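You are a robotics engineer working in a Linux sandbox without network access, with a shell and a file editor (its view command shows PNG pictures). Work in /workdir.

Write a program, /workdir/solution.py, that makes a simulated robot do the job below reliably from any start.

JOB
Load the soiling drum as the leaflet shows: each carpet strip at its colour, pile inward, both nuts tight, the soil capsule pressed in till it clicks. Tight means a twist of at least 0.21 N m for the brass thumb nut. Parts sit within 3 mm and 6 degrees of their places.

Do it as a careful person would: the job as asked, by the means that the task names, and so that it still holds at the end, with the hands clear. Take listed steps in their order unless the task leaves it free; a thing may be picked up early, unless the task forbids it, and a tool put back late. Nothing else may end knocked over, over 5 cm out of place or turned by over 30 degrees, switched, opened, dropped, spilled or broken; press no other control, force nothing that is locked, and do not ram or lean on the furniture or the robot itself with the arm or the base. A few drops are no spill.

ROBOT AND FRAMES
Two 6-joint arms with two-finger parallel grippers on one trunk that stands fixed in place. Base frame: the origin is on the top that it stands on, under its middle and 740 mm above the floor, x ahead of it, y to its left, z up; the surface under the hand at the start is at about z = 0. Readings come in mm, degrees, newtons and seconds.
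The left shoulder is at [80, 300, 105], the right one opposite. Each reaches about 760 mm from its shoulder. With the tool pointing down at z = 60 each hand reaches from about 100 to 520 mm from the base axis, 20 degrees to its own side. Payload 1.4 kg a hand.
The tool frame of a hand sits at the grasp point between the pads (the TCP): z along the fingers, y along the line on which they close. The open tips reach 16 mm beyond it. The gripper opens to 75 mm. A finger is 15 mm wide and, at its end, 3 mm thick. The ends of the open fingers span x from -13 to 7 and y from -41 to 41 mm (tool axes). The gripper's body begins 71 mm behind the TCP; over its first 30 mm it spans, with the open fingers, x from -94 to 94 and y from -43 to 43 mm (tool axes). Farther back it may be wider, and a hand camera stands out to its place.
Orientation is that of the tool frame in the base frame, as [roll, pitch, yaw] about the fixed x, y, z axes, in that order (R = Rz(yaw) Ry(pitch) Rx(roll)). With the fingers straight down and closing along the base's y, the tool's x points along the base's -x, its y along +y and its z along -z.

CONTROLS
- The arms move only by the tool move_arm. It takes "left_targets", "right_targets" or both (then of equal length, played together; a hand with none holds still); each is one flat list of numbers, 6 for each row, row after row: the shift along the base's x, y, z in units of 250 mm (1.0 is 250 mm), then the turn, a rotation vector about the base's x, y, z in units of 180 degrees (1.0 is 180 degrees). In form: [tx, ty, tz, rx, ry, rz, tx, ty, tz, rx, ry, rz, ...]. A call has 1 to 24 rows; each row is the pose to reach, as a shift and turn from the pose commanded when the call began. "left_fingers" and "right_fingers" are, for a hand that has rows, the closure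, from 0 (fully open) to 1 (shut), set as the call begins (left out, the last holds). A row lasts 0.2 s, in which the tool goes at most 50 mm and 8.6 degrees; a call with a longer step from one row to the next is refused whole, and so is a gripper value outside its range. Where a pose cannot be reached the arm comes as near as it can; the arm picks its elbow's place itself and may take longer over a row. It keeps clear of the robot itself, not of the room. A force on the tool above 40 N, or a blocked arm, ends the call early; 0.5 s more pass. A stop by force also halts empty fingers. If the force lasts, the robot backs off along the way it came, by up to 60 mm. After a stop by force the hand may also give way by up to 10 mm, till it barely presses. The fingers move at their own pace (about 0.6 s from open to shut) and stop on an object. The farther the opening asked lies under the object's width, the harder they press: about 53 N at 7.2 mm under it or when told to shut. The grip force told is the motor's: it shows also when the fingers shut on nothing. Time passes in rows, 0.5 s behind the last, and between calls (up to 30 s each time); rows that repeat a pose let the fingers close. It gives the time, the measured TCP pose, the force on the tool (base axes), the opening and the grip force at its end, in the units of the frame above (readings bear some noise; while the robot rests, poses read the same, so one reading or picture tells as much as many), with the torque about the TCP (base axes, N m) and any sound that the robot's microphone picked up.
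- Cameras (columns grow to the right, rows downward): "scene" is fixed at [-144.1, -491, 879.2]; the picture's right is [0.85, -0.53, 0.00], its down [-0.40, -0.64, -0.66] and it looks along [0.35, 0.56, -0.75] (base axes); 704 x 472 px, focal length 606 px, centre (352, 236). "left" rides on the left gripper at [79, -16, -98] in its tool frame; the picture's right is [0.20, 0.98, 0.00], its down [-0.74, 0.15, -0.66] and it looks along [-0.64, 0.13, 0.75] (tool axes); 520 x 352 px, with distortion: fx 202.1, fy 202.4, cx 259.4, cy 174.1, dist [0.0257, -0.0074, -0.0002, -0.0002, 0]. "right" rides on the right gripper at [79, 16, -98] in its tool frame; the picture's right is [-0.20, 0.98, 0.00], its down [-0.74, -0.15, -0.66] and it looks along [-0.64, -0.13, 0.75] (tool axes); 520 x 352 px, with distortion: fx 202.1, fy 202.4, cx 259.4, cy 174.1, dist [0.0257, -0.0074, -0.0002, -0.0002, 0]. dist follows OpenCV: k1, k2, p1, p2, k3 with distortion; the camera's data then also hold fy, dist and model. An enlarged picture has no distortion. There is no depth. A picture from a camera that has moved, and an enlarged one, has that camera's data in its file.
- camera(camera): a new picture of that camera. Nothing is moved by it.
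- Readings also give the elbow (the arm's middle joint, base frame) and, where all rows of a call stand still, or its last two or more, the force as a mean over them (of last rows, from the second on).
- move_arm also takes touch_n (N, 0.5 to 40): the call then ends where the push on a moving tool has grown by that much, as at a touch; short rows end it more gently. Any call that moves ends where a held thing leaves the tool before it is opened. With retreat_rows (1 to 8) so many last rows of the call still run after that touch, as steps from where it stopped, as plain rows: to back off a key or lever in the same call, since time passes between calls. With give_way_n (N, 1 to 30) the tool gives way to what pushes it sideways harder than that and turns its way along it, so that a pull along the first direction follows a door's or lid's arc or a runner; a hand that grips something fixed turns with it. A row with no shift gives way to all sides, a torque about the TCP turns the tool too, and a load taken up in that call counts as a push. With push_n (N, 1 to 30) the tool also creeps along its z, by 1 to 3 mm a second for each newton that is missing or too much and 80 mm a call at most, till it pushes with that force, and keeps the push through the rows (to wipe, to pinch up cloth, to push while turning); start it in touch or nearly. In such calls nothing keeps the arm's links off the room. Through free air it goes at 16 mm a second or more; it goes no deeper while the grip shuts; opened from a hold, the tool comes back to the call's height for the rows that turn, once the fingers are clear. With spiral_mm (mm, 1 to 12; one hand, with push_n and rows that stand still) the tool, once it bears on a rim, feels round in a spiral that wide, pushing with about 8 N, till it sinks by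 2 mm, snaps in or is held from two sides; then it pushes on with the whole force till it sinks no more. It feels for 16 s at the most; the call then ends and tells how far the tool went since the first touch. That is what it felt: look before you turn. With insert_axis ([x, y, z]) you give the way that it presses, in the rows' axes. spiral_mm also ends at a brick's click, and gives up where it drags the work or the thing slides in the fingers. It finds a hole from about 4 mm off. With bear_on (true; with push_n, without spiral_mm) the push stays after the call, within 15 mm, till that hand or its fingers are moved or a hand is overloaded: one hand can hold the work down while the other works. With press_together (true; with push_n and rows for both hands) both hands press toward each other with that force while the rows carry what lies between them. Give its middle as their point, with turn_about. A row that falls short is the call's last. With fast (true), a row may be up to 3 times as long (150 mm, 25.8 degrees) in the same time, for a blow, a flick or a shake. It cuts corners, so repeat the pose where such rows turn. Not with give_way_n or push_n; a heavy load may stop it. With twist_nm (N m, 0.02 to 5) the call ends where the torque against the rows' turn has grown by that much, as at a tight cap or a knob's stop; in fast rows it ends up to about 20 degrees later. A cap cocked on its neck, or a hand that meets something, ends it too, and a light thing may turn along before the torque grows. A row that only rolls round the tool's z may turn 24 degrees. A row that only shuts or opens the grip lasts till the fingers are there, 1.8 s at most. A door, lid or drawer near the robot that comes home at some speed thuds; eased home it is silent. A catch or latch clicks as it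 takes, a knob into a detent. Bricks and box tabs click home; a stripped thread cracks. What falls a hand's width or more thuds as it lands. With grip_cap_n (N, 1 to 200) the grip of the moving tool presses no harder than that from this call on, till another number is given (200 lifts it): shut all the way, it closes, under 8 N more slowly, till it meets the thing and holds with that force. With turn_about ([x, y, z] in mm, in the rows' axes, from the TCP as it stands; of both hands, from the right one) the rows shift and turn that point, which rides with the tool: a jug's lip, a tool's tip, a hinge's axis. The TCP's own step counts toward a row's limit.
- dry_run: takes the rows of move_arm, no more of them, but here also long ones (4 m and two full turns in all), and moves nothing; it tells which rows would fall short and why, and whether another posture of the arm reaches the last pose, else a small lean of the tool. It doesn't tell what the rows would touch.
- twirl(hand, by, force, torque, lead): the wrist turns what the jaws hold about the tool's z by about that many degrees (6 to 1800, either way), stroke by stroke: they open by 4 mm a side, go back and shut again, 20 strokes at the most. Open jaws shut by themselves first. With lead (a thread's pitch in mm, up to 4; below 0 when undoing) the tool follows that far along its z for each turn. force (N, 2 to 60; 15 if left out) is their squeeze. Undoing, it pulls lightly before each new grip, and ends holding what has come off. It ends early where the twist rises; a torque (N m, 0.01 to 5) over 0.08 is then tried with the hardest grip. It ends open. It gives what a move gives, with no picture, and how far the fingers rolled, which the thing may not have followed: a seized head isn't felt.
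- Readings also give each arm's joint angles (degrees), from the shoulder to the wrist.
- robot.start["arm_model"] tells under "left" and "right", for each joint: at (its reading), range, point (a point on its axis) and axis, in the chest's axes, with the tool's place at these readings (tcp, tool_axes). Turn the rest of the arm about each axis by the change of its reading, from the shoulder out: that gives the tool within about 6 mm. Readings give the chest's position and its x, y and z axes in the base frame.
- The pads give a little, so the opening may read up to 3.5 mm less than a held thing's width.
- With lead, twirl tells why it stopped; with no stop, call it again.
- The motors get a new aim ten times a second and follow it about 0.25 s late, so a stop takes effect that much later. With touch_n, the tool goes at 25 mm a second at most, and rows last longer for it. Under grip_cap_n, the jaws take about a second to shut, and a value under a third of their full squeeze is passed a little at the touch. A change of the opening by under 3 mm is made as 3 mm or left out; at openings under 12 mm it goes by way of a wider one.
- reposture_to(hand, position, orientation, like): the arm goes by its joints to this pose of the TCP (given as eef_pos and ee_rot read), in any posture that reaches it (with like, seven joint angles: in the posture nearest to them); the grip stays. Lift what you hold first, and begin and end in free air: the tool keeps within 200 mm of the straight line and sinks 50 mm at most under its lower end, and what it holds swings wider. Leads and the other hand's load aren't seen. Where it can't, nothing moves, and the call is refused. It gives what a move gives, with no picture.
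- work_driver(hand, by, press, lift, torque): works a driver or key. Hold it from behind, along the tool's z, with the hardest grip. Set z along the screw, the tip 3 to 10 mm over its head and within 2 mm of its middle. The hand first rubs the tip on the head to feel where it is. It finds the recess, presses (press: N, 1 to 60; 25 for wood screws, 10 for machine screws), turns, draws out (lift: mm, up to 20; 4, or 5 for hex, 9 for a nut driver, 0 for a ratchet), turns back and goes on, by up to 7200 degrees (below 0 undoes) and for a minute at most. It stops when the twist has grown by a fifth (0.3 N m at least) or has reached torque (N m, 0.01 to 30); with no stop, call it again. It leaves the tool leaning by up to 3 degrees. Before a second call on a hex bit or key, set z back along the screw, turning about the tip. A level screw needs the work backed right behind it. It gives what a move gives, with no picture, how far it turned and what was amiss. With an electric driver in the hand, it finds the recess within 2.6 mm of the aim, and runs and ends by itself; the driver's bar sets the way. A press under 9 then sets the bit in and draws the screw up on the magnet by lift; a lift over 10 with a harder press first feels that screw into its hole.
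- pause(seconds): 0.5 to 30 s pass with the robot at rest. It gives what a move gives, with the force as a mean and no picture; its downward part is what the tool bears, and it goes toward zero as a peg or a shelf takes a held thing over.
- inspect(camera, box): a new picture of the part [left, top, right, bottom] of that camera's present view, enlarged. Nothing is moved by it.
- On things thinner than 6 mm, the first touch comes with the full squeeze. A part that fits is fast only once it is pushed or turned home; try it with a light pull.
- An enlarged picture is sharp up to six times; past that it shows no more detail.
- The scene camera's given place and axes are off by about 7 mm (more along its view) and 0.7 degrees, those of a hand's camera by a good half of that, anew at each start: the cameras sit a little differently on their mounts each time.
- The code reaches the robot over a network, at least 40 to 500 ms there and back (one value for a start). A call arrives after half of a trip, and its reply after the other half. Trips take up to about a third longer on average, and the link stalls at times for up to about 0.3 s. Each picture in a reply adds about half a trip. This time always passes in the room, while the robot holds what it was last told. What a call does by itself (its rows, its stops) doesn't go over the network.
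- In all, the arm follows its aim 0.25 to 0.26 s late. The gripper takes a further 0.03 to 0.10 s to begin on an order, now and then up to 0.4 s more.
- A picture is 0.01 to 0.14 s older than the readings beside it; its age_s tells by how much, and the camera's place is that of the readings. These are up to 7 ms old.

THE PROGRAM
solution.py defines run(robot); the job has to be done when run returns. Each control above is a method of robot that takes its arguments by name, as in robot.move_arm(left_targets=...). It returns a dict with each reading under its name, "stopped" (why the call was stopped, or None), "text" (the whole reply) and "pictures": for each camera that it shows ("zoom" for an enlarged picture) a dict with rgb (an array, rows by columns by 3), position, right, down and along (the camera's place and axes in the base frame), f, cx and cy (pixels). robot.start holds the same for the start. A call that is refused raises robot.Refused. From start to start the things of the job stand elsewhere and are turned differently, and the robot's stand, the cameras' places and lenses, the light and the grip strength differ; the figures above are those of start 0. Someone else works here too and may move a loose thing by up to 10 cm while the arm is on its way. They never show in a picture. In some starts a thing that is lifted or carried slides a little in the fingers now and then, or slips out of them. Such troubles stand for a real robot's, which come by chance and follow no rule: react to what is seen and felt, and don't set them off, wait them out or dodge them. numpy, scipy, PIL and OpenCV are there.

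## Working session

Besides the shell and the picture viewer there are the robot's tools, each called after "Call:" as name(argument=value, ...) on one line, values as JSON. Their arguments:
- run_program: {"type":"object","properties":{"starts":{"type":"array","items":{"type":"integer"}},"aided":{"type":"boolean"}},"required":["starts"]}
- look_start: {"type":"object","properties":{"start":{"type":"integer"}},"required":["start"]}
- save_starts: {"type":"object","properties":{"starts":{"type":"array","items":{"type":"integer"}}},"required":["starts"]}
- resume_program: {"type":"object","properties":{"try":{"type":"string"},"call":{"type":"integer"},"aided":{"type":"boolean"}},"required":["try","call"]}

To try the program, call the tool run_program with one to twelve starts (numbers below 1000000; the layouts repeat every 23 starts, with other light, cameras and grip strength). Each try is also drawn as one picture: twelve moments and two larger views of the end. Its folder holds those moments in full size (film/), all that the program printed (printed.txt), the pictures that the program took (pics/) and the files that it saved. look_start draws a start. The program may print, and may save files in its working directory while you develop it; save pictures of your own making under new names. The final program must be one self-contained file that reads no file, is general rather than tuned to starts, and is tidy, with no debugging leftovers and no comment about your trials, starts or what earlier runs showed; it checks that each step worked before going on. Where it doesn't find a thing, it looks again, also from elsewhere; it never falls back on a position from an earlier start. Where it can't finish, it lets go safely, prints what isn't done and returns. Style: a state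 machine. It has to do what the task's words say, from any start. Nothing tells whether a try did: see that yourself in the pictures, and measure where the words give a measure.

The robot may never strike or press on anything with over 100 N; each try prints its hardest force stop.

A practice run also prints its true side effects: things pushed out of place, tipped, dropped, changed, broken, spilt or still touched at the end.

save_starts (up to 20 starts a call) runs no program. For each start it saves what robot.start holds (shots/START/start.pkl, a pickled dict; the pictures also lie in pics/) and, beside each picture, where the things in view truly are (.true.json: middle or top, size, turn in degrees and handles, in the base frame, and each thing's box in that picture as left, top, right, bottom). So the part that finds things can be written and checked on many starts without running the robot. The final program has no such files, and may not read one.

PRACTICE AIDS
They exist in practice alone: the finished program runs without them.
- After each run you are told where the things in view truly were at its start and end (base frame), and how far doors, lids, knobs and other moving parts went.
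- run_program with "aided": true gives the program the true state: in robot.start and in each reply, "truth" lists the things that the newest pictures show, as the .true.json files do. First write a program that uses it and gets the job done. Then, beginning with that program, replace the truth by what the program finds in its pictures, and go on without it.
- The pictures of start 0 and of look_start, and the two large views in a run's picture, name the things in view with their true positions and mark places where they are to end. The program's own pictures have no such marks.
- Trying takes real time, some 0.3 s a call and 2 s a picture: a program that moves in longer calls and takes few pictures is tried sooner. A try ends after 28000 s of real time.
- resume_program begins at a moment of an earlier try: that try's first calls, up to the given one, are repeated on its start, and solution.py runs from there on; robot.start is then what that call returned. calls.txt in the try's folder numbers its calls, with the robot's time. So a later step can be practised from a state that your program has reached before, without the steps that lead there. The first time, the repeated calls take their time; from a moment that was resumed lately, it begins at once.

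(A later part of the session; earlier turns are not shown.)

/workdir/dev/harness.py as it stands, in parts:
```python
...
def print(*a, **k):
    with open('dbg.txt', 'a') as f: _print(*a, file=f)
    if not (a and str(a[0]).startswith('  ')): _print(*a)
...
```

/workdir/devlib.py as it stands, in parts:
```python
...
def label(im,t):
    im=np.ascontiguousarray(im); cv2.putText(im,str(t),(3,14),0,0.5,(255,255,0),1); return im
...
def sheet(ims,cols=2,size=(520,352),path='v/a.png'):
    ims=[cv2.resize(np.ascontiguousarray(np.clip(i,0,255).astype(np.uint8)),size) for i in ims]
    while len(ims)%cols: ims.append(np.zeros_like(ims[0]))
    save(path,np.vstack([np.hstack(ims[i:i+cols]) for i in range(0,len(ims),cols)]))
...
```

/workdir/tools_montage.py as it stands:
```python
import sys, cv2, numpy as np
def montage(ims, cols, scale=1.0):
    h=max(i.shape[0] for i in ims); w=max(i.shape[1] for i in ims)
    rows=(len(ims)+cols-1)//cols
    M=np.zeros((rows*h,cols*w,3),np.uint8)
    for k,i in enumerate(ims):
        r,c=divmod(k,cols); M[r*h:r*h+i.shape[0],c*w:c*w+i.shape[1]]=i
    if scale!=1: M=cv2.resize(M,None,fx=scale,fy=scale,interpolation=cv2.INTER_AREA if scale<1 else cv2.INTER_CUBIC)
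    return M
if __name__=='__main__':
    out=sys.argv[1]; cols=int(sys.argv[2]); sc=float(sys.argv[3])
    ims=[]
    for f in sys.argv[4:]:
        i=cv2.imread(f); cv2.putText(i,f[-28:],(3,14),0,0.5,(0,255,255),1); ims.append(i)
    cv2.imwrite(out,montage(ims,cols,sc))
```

Call:
run_program(starts=[210,211,212,213,214,215,216,217,218,219,220,221])

```text
start 210: the program ran to its end; ended at 1113 s after 642 calls; force stops 0; side effects: none; picture: runs/062_start210/film.png
truly, at the start (base frame, mm): cream carpet strip middle [312.0, 285.0, 48.0], turned -90.0 degrees; red carpet strip middle [312.0, 375.0, 48.0], turned -90.0 degrees; cream carpet strip middle [358.0, 285.0, 48.0], turned -90.0 degrees; red carpet strip middle [358.0, 375.0, 48.0], turned -90.0 degrees; cream carpet strip middle [404.0, 285.0, 48.0], turned -90.0 degrees; red carpet strip middle [404.0, 375.0, 48.0], turned -90.0 degrees; studded tumbler middle [190.0, -215.0, 19.0], turned -87.0 degrees; orange seal ring middle [408.0, 562.0, 8.0], turned -112.0 degrees; clear drum lid middle [369.0, -165.0, 17.0], turned -92.0 degrees; brass thumb nut middle [117.0, -29.0, 10.0], turned -75.0 degrees; brass thumb nut middle [168.0, -89.0, 10.0], turned -63.0 degrees; soil capsule middle [240.0, 440.0, 34.0], turned -90.0 degrees; leaflet middle [558.0, 179.0, 133.0], turned -83.0 degrees; notebook middle [575.0, -370.0, 7.0], turned -86.0 degrees; soiling drum middle [295.0, 110.0, 61.0], turned -90.0 degrees
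truly, at the end (base frame, mm): cream carpet strip middle [269.0, 66.0, 49.0], turned 150.0 degrees; red carpet strip middle [244.0, 111.0, 49.0], turned 90.0 degrees; cream carpet strip middle [269.0, 154.0, 49.0], turned 30.0 degrees; red carpet strip middle [320.0, 65.0, 49.0], turned -150.0 degrees; cream carpet strip middle [346.0, 111.0, 49.0], turned -90.0 degrees; red carpet strip middle [321.0, 154.0, 49.0], turned -30.0 degrees; studded tumbler middle [295.0, 111.0, 25.0], turned -89.0 degrees; orange seal ring middle [296.0, 111.0, 86.0], turned 175.0 degrees; clear drum lid middle [295.0, 109.0, 111.0], turned -90.0 degrees; brass thumb nut middle [295.0, 197.0, 112.0], turned -83.0 degrees; brass thumb nut middle [295.0, 23.0, 112.0], turned -26.0 degrees; soil capsule middle [295.0, 109.0, 118.0], turned -171.0 degrees; soiling drum middle [295.0, 110.0, 61.0], turned -90.0 degrees; leaflet middle [558.0, 179.0, 133.0], turned -83.0 degrees; notebook middle [575.0, -370.0, 7.0], turned -86.0 degrees
The drum is loaded

start 211: the program ran to its end; ended at 962 s after 603 calls; force stops 0; side effects: none; picture: runs/062_start211/film.png
truly, at the start (base frame, mm): cream carpet strip middle [312.0, 285.0, 48.0], turned -90.0 degrees; red carpet strip middle [312.0, 375.0, 48.0], turned -90.0 degrees; cream carpet strip middle [358.0, 285.0, 48.0], turned -90.0 degrees; red carpet strip middle [358.0, 375.0, 48.0], turned -90.0 degrees; cream carpet strip middle [404.0, 285.0, 48.0], turned -90.0 degrees; red carpet strip middle [404.0, 375.0, 48.0], turned -90.0 degrees; studded tumbler middle [141.0, -91.0, 19.0], turned -87.0 degrees; orange seal ring middle [399.0, 551.0, 8.0], turned -97.0 degrees; clear drum lid middle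 [369.0, -157.0, 17.0], turned -88.0 degrees; brass thumb nut middle [209.0, -22.0, 10.0], turned -74.0 degrees; brass thumb nut middle [204.0, -114.0, 10.0], turned -95.0 degrees; soil capsule middle [240.0, 440.0, 34.0], turned -90.0 degrees; notebook middle [575.0, -370.0, 7.0], turned -86.0 degrees; soiling drum middle [295.0, 110.0, 61.0], turned -90.0 degrees; leaflet middle [588.0, 110.0, 133.0], turned -90.0 degrees
truly, at the end (base frame, mm): cream carpet strip middle [269.0, 66.0, 49.0], turned 150.0 degrees; red carpet strip middle [244.0, 110.0, 49.0], turned 90.0 degrees; cream carpet strip middle [269.0, 154.0, 49.0], turned 30.0 degrees; red carpet strip middle [320.0, 65.0, 49.0], turned -150.0 degrees; cream carpet strip middle [346.0, 110.0, 49.0], turned -90.0 degrees; red carpet strip middle [320.0, 154.0, 49.0], turned -30.0 degrees; studded tumbler middle [296.0, 108.0, 25.0], turned 29.0 degrees; orange seal ring middle [296.0, 109.0, 86.0], turned -169.0 degrees; clear drum lid middle [296.0, 109.0, 111.0], turned -90.0 degrees; brass thumb nut middle [295.0, 197.0, 112.0], turned -107.0 degrees; brass thumb nut middle [295.0, 23.0, 112.0], turned -64.0 degrees; soil capsule middle [296.0, 109.0, 118.0], turned -167.0 degrees; soiling drum middle [295.0, 110.0, 61.0], turned -90.0 degrees; notebook middle [575.0, -370.0, 7.0], turned -86.0 degrees
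The drum is loaded

start 212: the program ran to its end; ended at 1113 s after 631 calls; force stops 0; side effects: none; picture: runs/062_start212/film.png
truly, at the start (base frame, mm): cream carpet strip middle [312.0, 285.0, 48.0], turned -90.0 degrees; red carpet strip middle [312.0, 375.0, 48.0], turned -90.0 degrees; cream carpet strip middle [358.0, 285.0, 48.0], turned -90.0 degrees; red carpet strip middle [358.0, 375.0, 48.0], turned -90.0 degrees; cream carpet strip middle [404.0, 285.0, 48.0], turned -90.0 degrees; red carpet strip middle [404.0, 375.0, 48.0], turned -90.0 degrees; studded tumbler middle [167.0, -215.0, 19.0], turned -61.0 degrees; orange seal ring middle [316.0, 555.0, 8.0], turned -93.0 degrees; clear drum lid middle [365.0, -140.0, 17.0], turned -90.0 degrees; brass thumb nut middle [94.0, 19.0, 10.0], turned -66.0 degrees; brass thumb nut middle [234.0, -78.0, 10.0], turned -106.0 degrees; soil capsule middle [240.0, 440.0, 34.0], turned -90.0 degrees; notebook middle [575.0, -370.0, 7.0], turned -86.0 degrees; soiling drum middle [295.0, 110.0, 61.0], turned -90.0 degrees; leaflet middle [586.0, 57.0, 133.0], turned -90.0 degrees
truly, at the end (base frame, mm): cream carpet strip middle [269.0, 66.0, 49.0], turned 150.0 degrees; red carpet strip middle [244.0, 109.0, 49.0], turned 90.0 degrees; cream carpet strip middle [270.0, 155.0, 49.0], turned 30.0 degrees; red carpet strip middle [320.0, 65.0, 49.0], turned -150.0 degrees; cream carpet strip middle [346.0, 110.0, 49.0], turned -90.0 degrees; red carpet strip middle [320.0, 155.0, 49.0], turned -30.0 degrees; studded tumbler middle [295.0, 110.0, 25.0], turned 30.0 degrees; orange seal ring middle [295.0, 109.0, 86.0], turned -174.0 degrees; clear drum lid middle [296.0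, 109.0, 111.0], turned -90.0 degrees; brass thumb nut middle [251.0, -135.0, 13.0], turned -137.0 degrees; brass thumb nut middle [251.0, -196.0, 10.0], turned 95.0 degrees; soil capsule middle [240.0, 440.0, 34.0], turned -90.0 degrees; soiling drum middle [295.0, 110.0, 61.0], turned -90.0 degrees; notebook middle [575.0, -370.0, 7.0], turned -86.0 degrees
thumb nut 1, draw_out: it slipped out of the hand
thumb nut 1, check: it is not in its place
thumb nut 1, pick: the fingers met something
thumb nut 1, place: it slipped out of the hand
thumb nut 1, check: it is not in its place
thumb nut 1, draw_out: the fingers met something
Not done: thumb nut 1, thumb nut 2, soil capsule

start 213: the program ran to its end; ended at 1045 s after 611 calls; force stops 0; side effects: none; picture: runs/062_start213/film.png
truly, at the start (base frame, mm): cream carpet strip middle [312.0, 285.0, 48.0], turned -90.0 degrees; red carpet strip middle [312.0, 375.0, 48.0], turned -90.0 degrees; cream carpet strip middle [358.0, 285.0, 48.0], turned -90.0 degrees; red carpet strip middle [358.0, 375.0, 48.0], turned -90.0 degrees; cream carpet strip middle [404.0, 285.0, 48.0], turned -90.0 degrees; red carpet strip middle [404.0, 375.0, 48.0], turned -90.0 degrees; studded tumbler middle [136.0, -100.0, 19.0], turned -82.0 degrees; orange seal ring middle [489.0, 519.0, 8.0], turned -70.0 degrees; clear drum lid middle [375.0, -132.0, 17.0], turned -88.0 degrees; brass thumb nut middle [104.0, 48.0, 10.0], turned -102.0 degrees; brass thumb nut middle [230.0, -39.0, 10.0], turned -104.0 degrees; soil capsule middle [240.0, 440.0, 34.0], turned -90.0 degrees; notebook middle [575.0, -370.0, 7.0], turned -86.0 degrees; soiling drum middle [295.0, 110.0, 61.0], turned -90.0 degrees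; leaflet middle [588.0, 110.0, 133.0], turned -90.0 degrees
truly, at the end (base frame, mm): cream carpet strip middle [269.0, 66.0, 49.0], turned 150.0 degrees; red carpet strip middle [244.0, 110.0, 49.0], turned 90.0 degrees; cream carpet strip middle [269.0, 155.0, 49.0], turned 30.0 degrees; red carpet strip middle [320.0, 66.0, 49.0], turned -150.0 degrees; cream carpet strip middle [346.0, 110.0, 49.0], turned -90.0 degrees; red carpet strip middle [321.0, 154.0, 49.0], turned -30.0 degrees; studded tumbler middle [295.0, 109.0, 25.0], turned 31.0 degrees; orange seal ring middle [296.0, 110.0, 86.0], turned -132.0 degrees; clear drum lid middle [296.0, 109.0, 111.0], turned -90.0 degrees; brass thumb nut middle [295.0, 197.0, 112.0], turned -148.0 degrees; brass thumb nut middle [295.0, 23.0, 112.0], turned -81.0 degrees; soil capsule middle [296.0, 110.0, 119.0], turned -168.0 degrees; soiling drum middle [295.0, 110.0, 61.0], turned -90.0 degrees; notebook middle [575.0, -370.0, 7.0], turned -86.0 degrees
The drum is loaded

start 214: the program ran to its end; ended at 949 s after 622 calls; force stops 0; side effects: none; picture: runs/062_start214/film.png
truly, at the start (base frame, mm): cream carpet strip middle [312.0, 285.0, 48.0], turned -90.0 degrees; red carpet strip middle [312.0, 375.0, 48.0], turned -90.0 degrees; cream carpet strip middle [358.0, 285.0, 48.0], turned -90.0 degrees; red carpet strip middle [358.0, 375.0, 48.0], turned -90.0 degrees; cream carpet strip middle [404.0, 285.0, 48.0], turned -90.0 degrees; red carpet strip middle [404.0, 375.0, 48.0], turned -90.0 degrees; orange seal ring middle [371.0, 531.0, 8.0], turned -96.0 degrees; clear drum lid middle [366.0, -153.0, 17.0], turned -89.0 degrees; brass thumb nut middle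 [156.0, -22.0, 10.0], turned -83.0 degrees; brass thumb nut middle [114.0, -83.0, 10.0], turned -89.0 degrees; soil capsule middle [240.0, 440.0, 34.0], turned -90.0 degrees; leaflet middle [554.0, 201.0, 133.0], turned -83.0 degrees; notebook middle [575.0, -370.0, 7.0], turned -86.0 degrees; soiling drum middle [295.0, 110.0, 61.0], turned -90.0 degrees
truly, at the end (base frame, mm): cream carpet strip middle [269.0, 66.0, 49.0], turned 150.0 degrees; red carpet strip middle [244.0, 110.0, 49.0], turned 90.0 degrees; cream carpet strip middle [269.0, 154.0, 49.0], turned 30.0 degrees; red carpet strip middle [321.0, 66.0, 49.0], turned -150.0 degrees; cream carpet strip middle [346.0, 111.0, 49.0], turned -90.0 degrees; red carpet strip middle [321.0, 154.0, 49.0], turned -30.0 degrees; studded tumbler middle [295.0, 111.0, 25.0], turned -90.0 degrees; orange seal ring middle [294.0, 110.0, 86.0], turned -169.0 degrees; clear drum lid middle [294.0, 109.0, 111.0], turned -90.0 degrees; brass thumb nut middle [295.0, 23.0, 112.0], turned -49.0 degrees; brass thumb nut middle [295.0, 197.0, 112.0], turned -108.0 degrees; soil capsule middle [294.0, 109.0, 118.0], turned -165.0 degrees; soiling drum middle [295.0, 110.0, 61.0], turned -90.0 degrees; leaflet middle [554.0, 201.0, 133.0], turned -83.0 degrees; notebook middle [575.0, -370.0, 7.0], turned -86.0 degrees
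The drum is loaded

start 215: the program ran to its end; ended at 973 s after 639 calls; force stops 0; side effects: none; picture: runs/062_start215/film.png
truly, at the start (base frame, mm): cream carpet strip middle [312.0, 285.0, 48.0], turned -90.0 degrees; red carpet strip middle [312.0, 375.0, 48.0], turned -90.0 degrees; cream carpet strip middle [358.0, 285.0, 48.0], turned -90.0 degrees; red carpet strip middle [358.0, 375.0, 48.0], turned -90.0 degrees; cream carpet strip middle [404.0, 285.0, 48.0], turned -90.0 degrees; red carpet strip middle [404.0, 375.0, 48.0], turned -90.0 degrees; studded tumbler middle [129.0, -173.0, 19.0], turned -121.0 degrees; orange seal ring middle [281.0, 562.0, 8.0], turned -90.0 degrees; clear drum lid middle [371.0, -161.0, 17.0], turned -93.0 degrees; brass thumb nut middle [203.0, -82.0, 10.0], turned -66.0 degrees; brass thumb nut middle [114.0, -51.0, 10.0], turned -65.0 degrees; soil capsule middle [240.0, 440.0, 34.0], turned -90.0 degrees; notebook middle [575.0, -370.0, 7.0], turned -86.0 degrees; soiling drum middle [295.0, 110.0, 61.0], turned -90.0 degrees; leaflet middle [588.0, 110.0, 133.0], turned -90.0 degrees
truly, at the end (base frame, mm): cream carpet strip middle [269.0, 66.0, 49.0], turned 150.0 degrees; red carpet strip middle [244.0, 111.0, 49.0], turned 90.0 degrees; cream carpet strip middle [269.0, 154.0, 49.0], turned 30.0 degrees; red carpet strip middle [320.0, 66.0, 49.0], turned -150.0 degrees; cream carpet strip middle [346.0, 111.0, 49.0], turned -90.0 degrees; red carpet strip middle [321.0, 155.0, 49.0], turned -30.0 degrees; studded tumbler middle [294.0, 110.0, 25.0], turned -90.0 degrees; orange seal ring middle [294.0, 109.0, 86.0], turned -175.0 degrees; clear drum lid middle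 [295.0, 109.0, 111.0], turned -90.0 degrees; brass thumb nut middle [295.0, 23.0, 112.0], turned -38.0 degrees; brass thumb nut middle [295.0, 197.0, 112.0], turned -75.0 degrees; soil capsule middle [295.0, 109.0, 119.0], turned -168.0 degrees; soiling drum middle [295.0, 110.0, 61.0], turned -90.0 degrees; notebook middle [575.0, -370.0, 7.0], turned -86.0 degrees; leaflet middle [588.0, 110.0, 133.0], turned -90.0 degrees
The drum is loaded

start 216: the program ran to its end; ended at 967 s after 628 calls; force stops 0; side effects: none; picture: runs/062_start216/film.png
truly, at the start (base frame, mm): cream carpet strip middle [312.0, 285.0, 48.0], turned -90.0 degrees; red carpet strip middle [312.0, 375.0, 48.0], turned -90.0 degrees; cream carpet strip middle [358.0, 285.0, 48.0], turned -90.0 degrees; red carpet strip middle [358.0, 375.0, 48.0], turned -90.0 degrees; cream carpet strip middle [404.0, 285.0, 48.0], turned -90.0 degrees; red carpet strip middle [404.0, 375.0, 48.0], turned -90.0 degrees; studded tumbler middle [84.0, -112.0, 19.0], turned -71.0 degrees; orange seal ring middle [386.0, 530.0, 8.0], turned -91.0 degrees; clear drum lid middle [369.0, -138.0, 17.0], turned -93.0 degrees; brass thumb nut middle [140.0, 25.0, 10.0], turned -106.0 degrees; brass thumb nut middle [121.0, -41.0, 10.0], turned -110.0 degrees; soil capsule middle [240.0, 440.0, 34.0], turned -90.0 degrees; notebook middle [575.0, -370.0, 7.0], turned -86.0 degrees; soiling drum middle [295.0, 110.0, 61.0], turned -90.0 degrees; leaflet middle [588.0, 110.0, 133.0], turned -90.0 degrees
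truly, at the end (base frame, mm): cream carpet strip middle [269.0, 66.0, 49.0], turned 150.0 degrees; red carpet strip middle [244.0, 111.0, 49.0], turned 90.0 degrees; cream carpet strip middle [270.0, 155.0, 49.0], turned 30.0 degrees; red carpet strip middle [320.0, 65.0, 49.0], turned -150.0 degrees; cream carpet strip middle [346.0, 110.0, 49.0], turned -90.0 degrees; red carpet strip middle [321.0, 154.0, 49.0], turned -30.0 degrees; studded tumbler middle [295.0, 108.0, 25.0], turned 30.0 degrees; orange seal ring middle [295.0, 110.0, 86.0], turned -165.0 degrees; clear drum lid middle [296.0, 109.0, 111.0], turned -90.0 degrees; brass thumb nut middle [295.0, 23.0, 112.0], turned -66.0 degrees; brass thumb nut middle [295.0, 197.0, 112.0], turned -119.0 degrees; soil capsule middle [296.0, 109.0, 118.0], turned -172.0 degrees; soiling drum middle [295.0, 110.0, 61.0], turned -90.0 degrees; notebook middle [575.0, -370.0, 7.0], turned -86.0 degrees; leaflet middle [588.0, 110.0, 133.0], turned -90.0 degrees
The drum is loaded

start 217: the program ran to its end; ended at 1102 s after 679 calls; force stops 0; side effects: none; picture: runs/062_start217/film.png
truly, at the start (base frame, mm): cream carpet strip middle [312.0, 285.0, 48.0], turned -90.0 degrees; red carpet strip middle [312.0, 375.0, 48.0], turned -90.0 degrees; cream carpet strip middle [358.0, 285.0, 48.0], turned -90.0 degrees; red carpet strip middle [358.0, 375.0, 48.0], turned -90.0 degrees; cream carpet strip middle [404.0, 285.0, 48.0], turned -90.0 degrees; red carpet strip middle [404.0, 375.0, 48.0], turned -90.0 degrees; studded tumbler middle [115.0, -108.0, 19.0], turned -79.0 degrees; orange seal ring middle [376.0, 513.0, 8.0], turned -94.0 degrees; clear drum lid middle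 [365.0, -140.0, 17.0], turned -90.0 degrees; brass thumb nut middle [192.0, -60.0, 10.0], turned -55.0 degrees; brass thumb nut middle [206.0, -115.0, 10.0], turned -90.0 degrees; soil capsule middle [240.0, 440.0, 34.0], turned -90.0 degrees; notebook middle [575.0, -370.0, 7.0], turned -86.0 degrees; soiling drum middle [295.0, 110.0, 61.0], turned -90.0 degrees; leaflet middle [585.0, 107.0, 133.0], turned -89.0 degrees
truly, at the end (base frame, mm): cream carpet strip middle [270.0, 65.0, 49.0], turned 150.0 degrees; red carpet strip middle [244.0, 111.0, 49.0], turned 90.0 degrees; cream carpet strip middle [269.0, 154.0, 49.0], turned 30.0 degrees; red carpet strip middle [320.0, 65.0, 49.0], turned -150.0 degrees; cream carpet strip middle [347.0, 111.0, 49.0], turned -90.0 degrees; red carpet strip middle [321.0, 154.0, 49.0], turned -30.0 degrees; studded tumbler middle [295.0, 108.0, 25.0], turned 31.0 degrees; orange seal ring middle [296.0, 111.0, 86.0], turned -165.0 degrees; clear drum lid middle [295.0, 110.0, 111.0], turned -90.0 degrees; brass thumb nut middle [295.0, 197.0, 112.0], turned -72.0 degrees; brass thumb nut middle [295.0, 23.0, 112.0], turned -67.0 degrees; soil capsule middle [295.0, 110.0, 118.0], turned -173.0 degrees; soiling drum middle [295.0, 110.0, 61.0], turned -90.0 degrees; notebook middle [575.0, -370.0, 7.0], turned -86.0 degrees; leaflet middle [585.0, 107.0, 133.0], turned -89.0 degrees
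The drum is loaded

start 218: the program ran to its end; ended at 1112 s after 632 calls; force stops 0; side effects: none; picture: runs/062_start218/film.png
truly, at the start (base frame, mm): cream carpet strip middle [312.0, 285.0, 48.0], turned -90.0 degrees; red carpet strip middle [312.0, 375.0, 48.0], turned -90.0 degrees; cream carpet strip middle [358.0, 285.0, 48.0], turned -90.0 degrees; red carpet strip middle [358.0, 375.0, 48.0], turned -90.0 degrees; cream carpet strip middle [404.0, 285.0, 48.0], turned -90.0 degrees; red carpet strip middle [404.0, 375.0, 48.0], turned -90.0 degrees; studded tumbler middle [213.0, -250.0, 19.0], turned -82.0 degrees; orange seal ring middle [301.0, 572.0, 8.0], turned -69.0 degrees; clear drum lid middle [365.0, -140.0, 17.0], turned -90.0 degrees; brass thumb nut middle [168.0, -65.0, 10.0], turned -77.0 degrees; brass thumb nut middle [109.0, -127.0, 10.0], turned -85.0 degrees; soil capsule middle [240.0, 440.0, 34.0], turned -90.0 degrees; leaflet middle [566.0, 196.0, 133.0], turned -89.0 degrees; notebook middle [575.0, -370.0, 7.0], turned -86.0 degrees; soiling drum middle [295.0, 110.0, 61.0], turned -90.0 degrees
truly, at the end (base frame, mm): cream carpet strip middle [269.0, 66.0, 49.0], turned 150.0 degrees; red carpet strip middle [243.0, 110.0, 49.0], turned 90.0 degrees; cream carpet strip middle [269.0, 154.0, 49.0], turned 30.0 degrees; red carpet strip middle [320.0, 65.0, 49.0], turned -150.0 degrees; cream carpet strip middle [346.0, 111.0, 49.0], turned -90.0 degrees; red carpet strip middle [321.0, 155.0, 49.0], turned -30.0 degrees; studded tumbler middle [295.0, 111.0, 25.0], turned -88.0 degrees; orange seal ring middle [295.0, 110.0, 86.0], turned -151.0 degrees; clear drum lid middle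 [296.0, 110.0, 111.0], turned -90.0 degrees; brass thumb nut middle [295.0, 23.0, 112.0], turned -45.0 degrees; brass thumb nut middle [295.0, 197.0, 112.0], turned -125.0 degrees; soil capsule middle [296.0, 110.0, 118.0], turned -165.0 degrees; soiling drum middle [295.0, 110.0, 61.0], turned -90.0 degrees; notebook middle [575.0, -370.0, 7.0], turned -86.0 degrees; leaflet middle [566.0, 196.0, 133.0], turned -89.0 degrees
The drum is loaded

start 219: the program ran to its end; ended at 1085 s after 620 calls; force stops 0; side effects: none; picture: runs/062_start219/film.png
truly, at the start (base frame, mm): cream carpet strip middle [312.0, 285.0, 48.0], turned -90.0 degrees; red carpet strip middle [312.0, 375.0, 48.0], turned -90.0 degrees; cream carpet strip middle [358.0, 285.0, 48.0], turned -90.0 degrees; red carpet strip middle [358.0, 375.0, 48.0], turned -90.0 degrees; cream carpet strip middle [404.0, 285.0, 48.0], turned -90.0 degrees; red carpet strip middle [404.0, 375.0, 48.0], turned -90.0 degrees; studded tumbler middle [185.0, -249.0, 19.0], turned -61.0 degrees; orange seal ring middle [420.0, 546.0, 8.0], turned -67.0 degrees; clear drum lid middle [371.0, -156.0, 17.0], turned -89.0 degrees; brass thumb nut middle [179.0, -65.0, 10.0], turned -74.0 degrees; brass thumb nut middle [87.0, -115.0, 10.0], turned -57.0 degrees; soil capsule middle [240.0, 440.0, 34.0], turned -90.0 degrees; notebook middle [575.0, -370.0, 7.0], turned -86.0 degrees; soiling drum middle [295.0, 110.0, 61.0], turned -90.0 degrees; leaflet middle [588.0, 110.0, 133.0], turned -90.0 degrees
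truly, at the end (base frame, mm): cream carpet strip middle [269.0, 65.0, 49.0], turned 150.0 degrees; red carpet strip middle [244.0, 111.0, 49.0], turned 90.0 degrees; cream carpet strip middle [270.0, 155.0, 49.0], turned 30.0 degrees; red carpet strip middle [320.0, 65.0, 49.0], turned -150.0 degrees; cream carpet strip middle [346.0, 110.0, 49.0], turned -90.0 degrees; red carpet strip middle [320.0, 155.0, 49.0], turned -30.0 degrees; studded tumbler middle [294.0, 111.0, 25.0], turned -93.0 degrees; orange seal ring middle [295.0, 109.0, 86.0], turned -134.0 degrees; clear drum lid middle [295.0, 109.0, 111.0], turned -90.0 degrees; brass thumb nut middle [295.0, 23.0, 112.0], turned -40.0 degrees; brass thumb nut middle [295.0, 197.0, 112.0], turned -31.0 degrees; soil capsule middle [295.0, 109.0, 118.0], turned -164.0 degrees; soiling drum middle [295.0, 110.0, 61.0], turned -90.0 degrees; notebook middle [575.0, -370.0, 7.0], turned -86.0 degrees
seal ring, pick: it is no longer where it was
The drum is loaded

start 220: the program ran to its end; ended at 1196 s after 677 calls; force stops 0; side effects: none; picture: runs/062_start220/film.png
truly, at the start (base frame, mm): cream carpet strip middle [312.0, 285.0, 48.0], turned -90.0 degrees; red carpet strip middle [312.0, 375.0, 48.0], turned -90.0 degrees; cream carpet strip middle [358.0, 285.0, 48.0], turned -90.0 degrees; red carpet strip middle [358.0, 375.0, 48.0], turned -90.0 degrees; cream carpet strip middle [404.0, 285.0, 48.0], turned -90.0 degrees; red carpet strip middle [404.0, 375.0, 48.0], turned -90.0 degrees; studded tumbler middle [128.0, -149.0, 19.0], turned -94.0 degrees; orange seal ring middle [293.0, 562.0, 8.0], turned -88.0 degrees; clear drum lid middle [365.0, -140.0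, 17.0], turned -90.0 degrees; brass thumb nut middle [146.0, 29.0, 10.0], turned -86.0 degrees; brass thumb nut middle [208.0, -58.0, 10.0], turned -92.0 degrees; soil capsule middle [240.0, 440.0, 34.0], turned -90.0 degrees; leaflet middle [552.0, 200.0, 133.0], turned -83.0 degrees; notebook middle [575.0, -370.0, 7.0], turned -86.0 degrees; soiling drum middle [295.0, 110.0, 61.0], turned -90.0 degrees
truly, at the end (base frame, mm): cream carpet strip middle [269.0, 66.0, 49.0], turned 150.0 degrees; red carpet strip middle [243.0, 111.0, 49.0], turned 90.0 degrees; cream carpet strip middle [270.0, 155.0, 49.0], turned 30.0 degrees; red carpet strip middle [320.0, 65.0, 49.0], turned -150.0 degrees; cream carpet strip middle [346.0, 110.0, 49.0], turned -90.0 degrees; red carpet strip middle [321.0, 154.0, 49.0], turned -30.0 degrees; studded tumbler middle [296.0, 110.0, 25.0], turned -94.0 degrees; orange seal ring middle [296.0, 110.0, 86.0], turned -170.0 degrees; clear drum lid middle [295.0, 109.0, 111.0], turned -90.0 degrees; brass thumb nut middle [295.0, 197.0, 112.0], turned -118.0 degrees; brass thumb nut middle [295.0, 23.0, 112.0], turned -63.0 degrees; soil capsule middle [295.0, 109.0, 118.0], turned -166.0 degrees; soiling drum middle [295.0, 110.0, 61.0], turned -90.0 degrees; notebook middle [575.0, -370.0, 7.0], turned -86.0 degrees; leaflet middle [552.0, 200.0, 133.0], turned -83.0 degrees
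lid, place: it slipped out of the hand
lid, check: it is not in its place
lid, pick: it is no longer where it was
The drum is loaded

start 221: the program ran to its end; ended at 954 s after 633 calls; force stops 0; side effects: none; picture: runs/062_start221/film.png
truly, at the start (base frame, mm): cream carpet strip middle [312.0, 285.0, 48.0], turned -90.0 degrees; red carpet strip middle [312.0, 375.0, 48.0], turned -90.0 degrees; cream carpet strip middle [358.0, 285.0, 48.0], turned -90.0 degrees; red carpet strip middle [358.0, 375.0, 48.0], turned -90.0 degrees; cream carpet strip middle [404.0, 285.0, 48.0], turned -90.0 degrees; red carpet strip middle [404.0, 375.0, 48.0], turned -90.0 degrees; studded tumbler middle [163.0, -220.0, 19.0], turned -116.0 degrees; orange seal ring middle [362.0, 510.0, 8.0], turned -94.0 degrees; clear drum lid middle [376.0, -156.0, 17.0], turned -90.0 degrees; brass thumb nut middle [89.0, 2.0, 10.0], turned -67.0 degrees; brass thumb nut middle [228.0, -72.0, 10.0], turned -125.0 degrees; soil capsule middle [240.0, 440.0, 34.0], turned -90.0 degrees; leaflet middle [592.0, 180.0, 133.0], turned -90.0 degrees; notebook middle [575.0, -370.0, 7.0], turned -86.0 degrees; soiling drum middle [295.0, 110.0, 61.0], turned -90.0 degrees
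truly, at the end (base frame, mm): cream carpet strip middle [269.0, 66.0, 49.0], turned 150.0 degrees; red carpet strip middle [244.0, 110.0, 49.0], turned 90.0 degrees; cream carpet strip middle [269.0, 154.0, 49.0], turned 30.0 degrees; red carpet strip middle [321.0, 66.0, 49.0], turned -150.0 degrees; cream carpet strip middle [346.0, 110.0, 49.0], turned -90.0 degrees; red carpet strip middle [320.0, 154.0, 49.0], turned -30.0 degrees; studded tumbler middle [294.0, 110.0, 25.0], turned -91.0 degrees; orange seal ring middle [294.0, 111.0, 86.0], turned -164.0 degrees; clear drum lid middle [295.0, 109.0, 111.0], turned -90.0 degrees; brass thumb nut middle [295.0, 197.0, 112.0], turned 15.0 degrees; brass thumb nut middle [295.0, 23.0, 112.0], turned -104.0 degrees; soil capsule middle [296.0, 109.0, 118.0], turned -166.0 degrees; soiling drum middle [295.0, 110.0, 61.0], turned -90.0 degrees; notebook middle [575.0, -370.0, 7.0], turned -86.0 degrees; leaflet middle [592.0, 180.0, 133.0], turned -90.0 degrees
The drum is loaded
```

```bash
cd /workdir && head -c 600 runs/062_start212/calls.txt; wc -l runs/062_start212/calls.txt; ls runs/062_start212 runs/062_start212/film; grep -n "left the tool\|stopped" runs/062_start212/calls.txt | tail -30 | cut -c1-200; ls runs/062_start212/pics/*.png | tail -50 | xargs -n1 basename | tr '\n' ' '
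```

```text
1 1.5 s move_arm
2 3.8 s move_arm
3 5.4 s move_arm
4 7.7 s move_arm
5 11.0 s move_arm
6 13.2 s move_arm
7 13.6 s inspect
8 16.1 s move_arm
9 16.5 s inspect
10 18.0 s move_arm
11 21.4 s move_arm
12 24.7 s move_arm
13 26.9 s move_arm
14 27.3 s inspect
15 29.9 s move_arm
16 30.3 s inspect
17 31.8 s move_arm
18 35.1 s move_arm
19 38.0 s move_arm
20 38.5 s camera
21 41.6 s move_arm
22 42.0 s camera
23 44.4 s inspect
24 48.0 s move_arm
25 48.4 s inspect
26 52.8 s move_arm
27 53.2 s inspect
28 56.2 s move_arm
29 56.7 s inspect
30 60.4 s move_arm
31 60.8 s inspect
32 64.1 s move_arm
33 68.2 s move_arm631 runs/062_start212/calls.txt
runs/062_start212:
calls.txt
film
film.png
pics
printed.txt
solution.py

runs/062_start212/film:
00_0s.png
01_35s.png
02_88s.png
03_126s.png
04_184s.png
05_257s.png
06_398s.png
07_555s.png
08_688s.png
09_807s.png
10_997s.png
11_1113s.png
505_left.png 506_zoom.png 507_zoom.png 508_zoom.png 510_left.png 511_zoom.png 512_zoom.png 514_left.png 515_zoom.png 516_zoom.png 518_zoom.png 520_left.png 521_zoom.png 527_zoom.png 529_zoom.png 541_left.png 542_zoom.png 545_left.png 546_zoom.png 547_zoom.png 549_left.png 550_zoom.png 551_zoom.png 552_zoom.png 554_left.png 555_zoom.png 561_zoom.png 563_zoom.png 578_zoom.png 579_zoom.png 582_left.png 583_zoom.png 587_right.png 592_zoom.png 594_zoom.png 611_left.png 612_zoom.png 617_right.png 622_zoom.png 624_zoom.png 641_left.png 642_zoom.png 646_right.png 651_zoom.png 653_zoom.png 670_left.png 671_zoom.png 675_right.png 681_zoom.png 683_zoom.png 
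```

View /workdir/runs/062_start212/film.png

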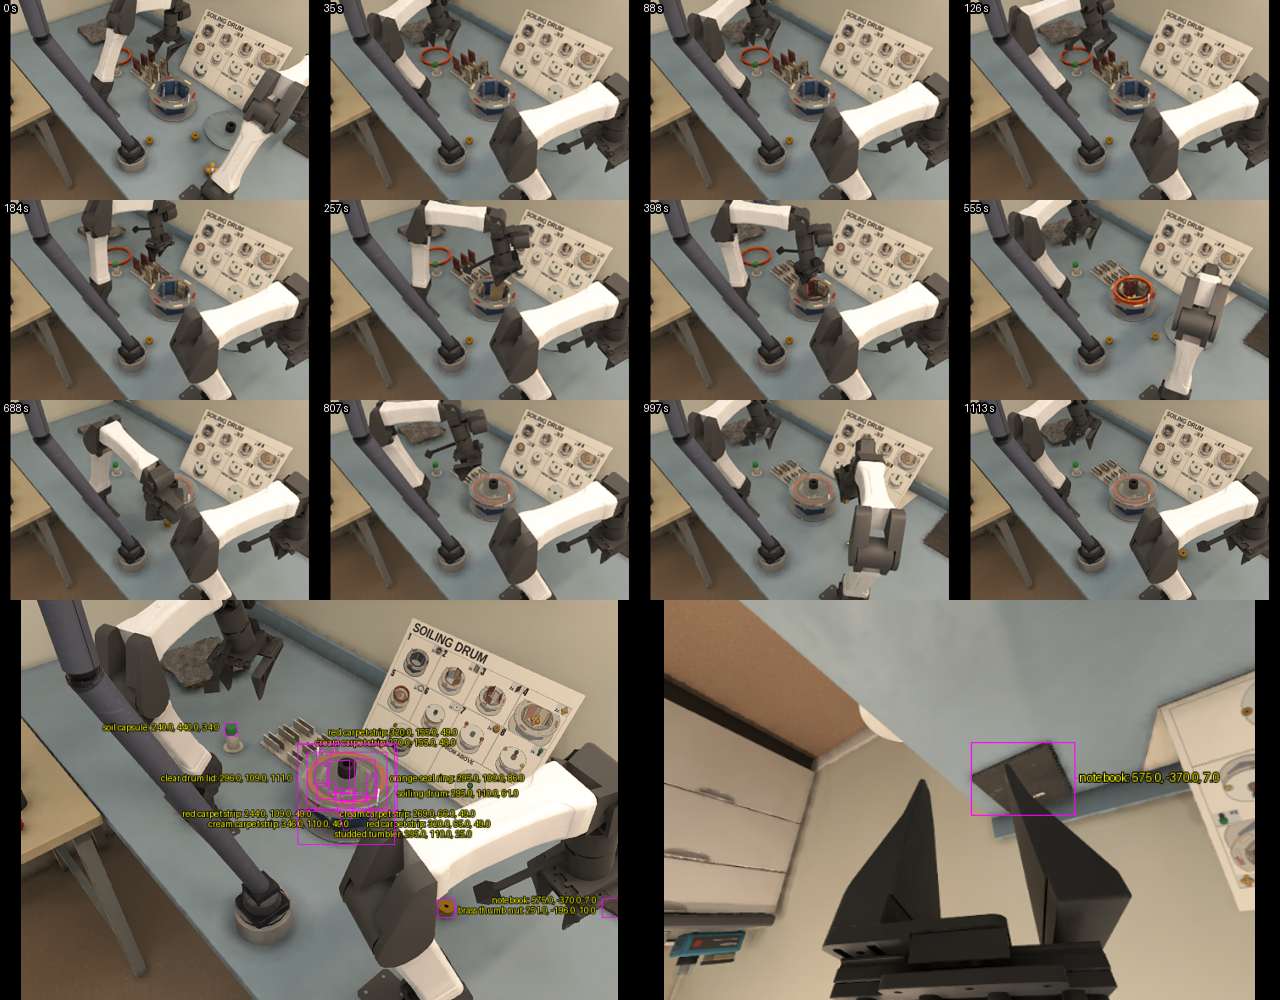

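```bash
cd /workdir && rm -f v/a.png && python3 -c "
from devlib import *
fs=[f for f in sorted(glob.glob('runs/062_start212/pics/*.png')) if int(os.path.basename(f)[:3])>=440]
print([os.path.basename(f)[:-4] for f in fs][:24])
sel=[f for f in fs if int(os.path.basename(f)[:3])>=470]
sheet([label(cv2.imread(f)[...,::-1],os.path.basename(f)[:-4]) for f in sel[-56:]],8,(240,162))
"; sed -n '425,631p' runs/062_start212/calls.txt | awk '{printf "%s:%s:%s ",$1,$2,substr($4,1,3)}'
```

```text
['440_zoom', '443_left', '444_zoom', '448_left', '455_zoom', '457_zoom', '475_left', '476_zoom', '480_right', '485_zoom', '487_zoom', '505_left', '506_zoom', '507_zoom', '508_zoom', '510_left', '511_zoom', '512_zoom', '514_left', '515_zoom', '516_zoom', '518_zoom', '520_left', '521_zoom']
425:732.5:ins 426:737.4:mov 427:737.8:dry 428:740.8:mov 429:741.2:cam 430:742.1:dry 431:744.0:mov 432:746.1:mov 433:748.2:mov 434:748.6:ins 435:750.4:mov 436:750.8:ins 437:752.4:mov 438:754.3:mov 439:755.6:mov 440:756.9:mov 441:759.0:mov 442:760.3:mov 443:763.0:mov 444:766.1:mov 445:768.9:mov 446:771.8:mov 447:773.9:mov 448:775.6:mov 449:777.8:mov 450:782.1:mov 451:784.0:mov 452:787.4:mov 453:787.8:cam 454:788.4:ins 455:790.6:ins 456:793.0:ins 457:796.7:mov 458:797.1:cam 459:797.6:ins 460:799.9:ins 461:803.8:mov 462:804.2:cam 463:804.7:ins 464:807.1:ins 465:809.2:ins 466:812.6:mov 467:813.0:cam 468:813.6:ins 469:815.9:dry 470:817.2:mov 471:819.9:mov 472:822.0:mov 473:824.0:mov 474:824.5:ins 475:826.2:mov 476:826.6:ins 477:828.1:mov 478:829.4:mov 479:831.1:mov 480:832.9:mov 481:835.0:mov 482:836.9:mov 483:838.3:pau 484:839.8:mov 485:842.0:mov 486:844.0:mov 487:846.2:mov 488:846.6:cam 489:847.2:ins 490:850.9:mov 491:851.3:cam 492:851.9:ins 493:854.2:ins 494:858.1:mov 495:858.5:cam 496:859.0:ins 497:861.3:ins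 498:863.4:ins 499:866.9:mov 500:867.3:cam 501:867.9:ins 502:870.1:dry 503:871.5:mov 504:874.3:mov 505:876.4:mov 506:878.5:mov 507:878.9:ins 508:880.6:mov 509:881.0:ins 510:882.5:mov 511:883.9:mov 512:885.6:mov 513:886.8:mov 514:889.0:mov 515:890.2:mov 516:892.7:mov 517:894.1:pau 518:896.1:mov 519:897.6:mov 520:899.0:mov 521:901.9:mov 522:904.0:mov 523:904.4:ins 524:905.1:ins 525:907.5:mov 526:909.6:mov 527:910.0:cam 528:910.6:ins 529:915.6:mov 530:916.0:dry 531:919.1:mov 532:919.5:cam 533:920.3:dry 534:922.8:mov 535:924.9:mov 536:927.1:mov 537:927.4:ins 538:929.2:mov 539:929.6:ins 540:931.2:mov 541:933.1:mov 542:934.4:mov 543:936.5:mov 544:937.9:mov 545:940.6:mov 546:944.4:mov 547:947.2:mov 548:950.3:mov 549:952.4:mov 550:954.1:mov 551:956.2:mov 552:961.7:mov 553:963.6:mov 554:967.0:mov 555:967.3:cam 556:967.9:ins 557:973.0:mov 558:973.4:dry 559:973.8:dry 560:976.8:mov 561:977.3:cam 562:978.0:dry 563:980.1:mov 564:982.2:mov 565:984.3:mov 566:984.7:ins 567:986.4:mov 568:986.8:ins 569:988.4:mov 570:990.3:mov 571:992.6:mov 572:993.9:mov 573:996.6:mov 574:1000.4:mov 575:1003.1:mov 576:1006.4:mov 577:1008.5:mov 578:1010.3:mov 579:1012.4:mov 580:1018.1:mov 581:1019.4:mov 582:1021.3:mov 583:1024.6:mov 584:1025.0:cam 585:1025.6:ins 586:1030.7:mov 587:1031.0:dry 588:1034.0:mov 589:1034.4:cam 590:1035.3:dry 591:1038.6:mov 592:1040.7:mov 593:1042.8:mov 594:1043.2:ins 595:1044.9:mov 596:1045.3:ins 597:1046.8:mov 598:1048.1:mov 599:1050.0:mov 600:1052.2:mov 601:1053.5:mov 602:1056.1:mov 603:1059.3:mov 604:1062.0:mov 605:1064.9:mov 606:1067.2:mov 607:1068.9:mov 608:1071.2:mov 609:1074.0:mov 610:1075.9:mov 611:1079.3:mov 612:1079.7:cam 613:1080.3:ins 614:1085.3:mov 615:1085.7:dry 616:1088.7:mov 617:1089.1:cam 618:1089.8:dry 619:1090.2:dry 620:1094.4:mov 621:1096.5:mov 622:1098.6:mov 623:1099.0:ins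 624:1100.7:mov 625:1101.1:ins 626:1102.5:mov 627:1104.4:mov 628:1105.9:mov 629:1108.5:mov 630:1109.9:mov 631:1113.0:mov 
```

View /workdir/v/a.png

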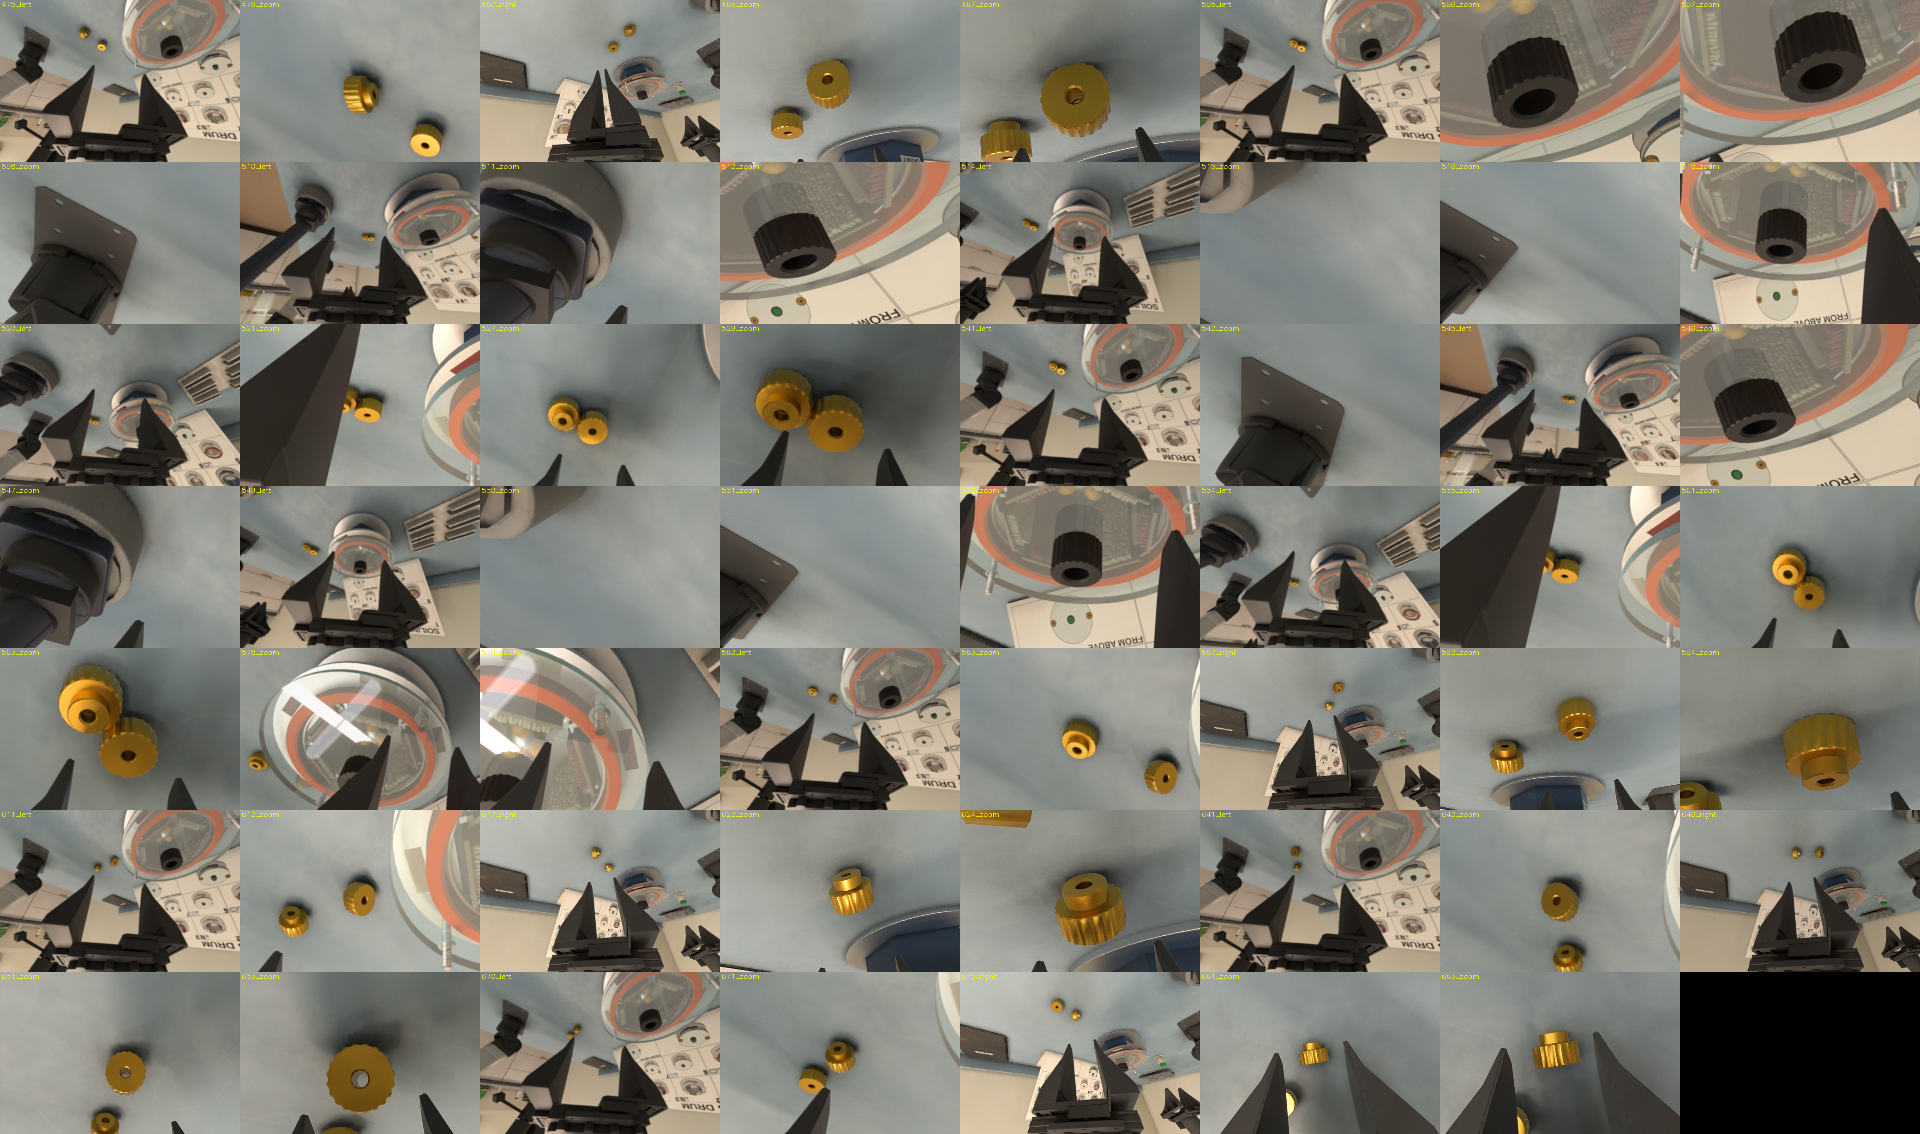

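```bash
cd /workdir && rm -f v/a.png && python3 -c "
from devlib import *
fs=[f for f in sorted(glob.glob('runs/062_start212/pics/*.png')) if 400<=int(os.path.basename(f)[:3])<=488]
print([os.path.basename(f)[:-4] for f in fs])
sheet([label(cv2.imread(f)[...,::-1],os.path.basename(f)[:-4]) for f in fs[-16:]],4,(390,264))
"; sed -n '385,426p' runs/062_start212/calls.txt | awk '{printf "%s:%s:%s ",$1,$2,substr($4,1,3)}'
```

```text
['416_right', '421_zoom', '423_zoom', '439_zoom', '440_zoom', '443_left', '444_zoom', '448_left', '455_zoom', '457_zoom', '475_left', '476_zoom', '480_right', '485_zoom', '487_zoom']
385:660.3:mov 386:661.8:mov 387:665.3:mov 388:668.6:mov 389:670.7:mov 390:671.1:ins 391:671.8:ins 392:674.1:mov 393:676.6:mov 394:677.0:cam 395:677.6:ins 396:679.7:dry 397:680.2:dry 398:682.1:mov 399:682.5:cam 400:683.2:dry 401:683.8:dry 402:687.5:mov 403:689.6:mov 404:691.8:mov 405:692.2:ins 406:694.0:mov 407:694.4:ins 408:695.9:mov 409:697.2:mov 410:699.1:mov 411:700.4:mov 412:701.7:mov 413:703.8:mov 414:705.1:mov 415:707.8:mov 416:713.4:mov 417:716.2:mov 418:719.4:mov 419:721.6:mov 420:723.3:mov 421:725.7:mov 422:727.7:mov 423:731.5:mov 424:731.9:cam 425:732.5:ins 426:737.4:mov 
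```

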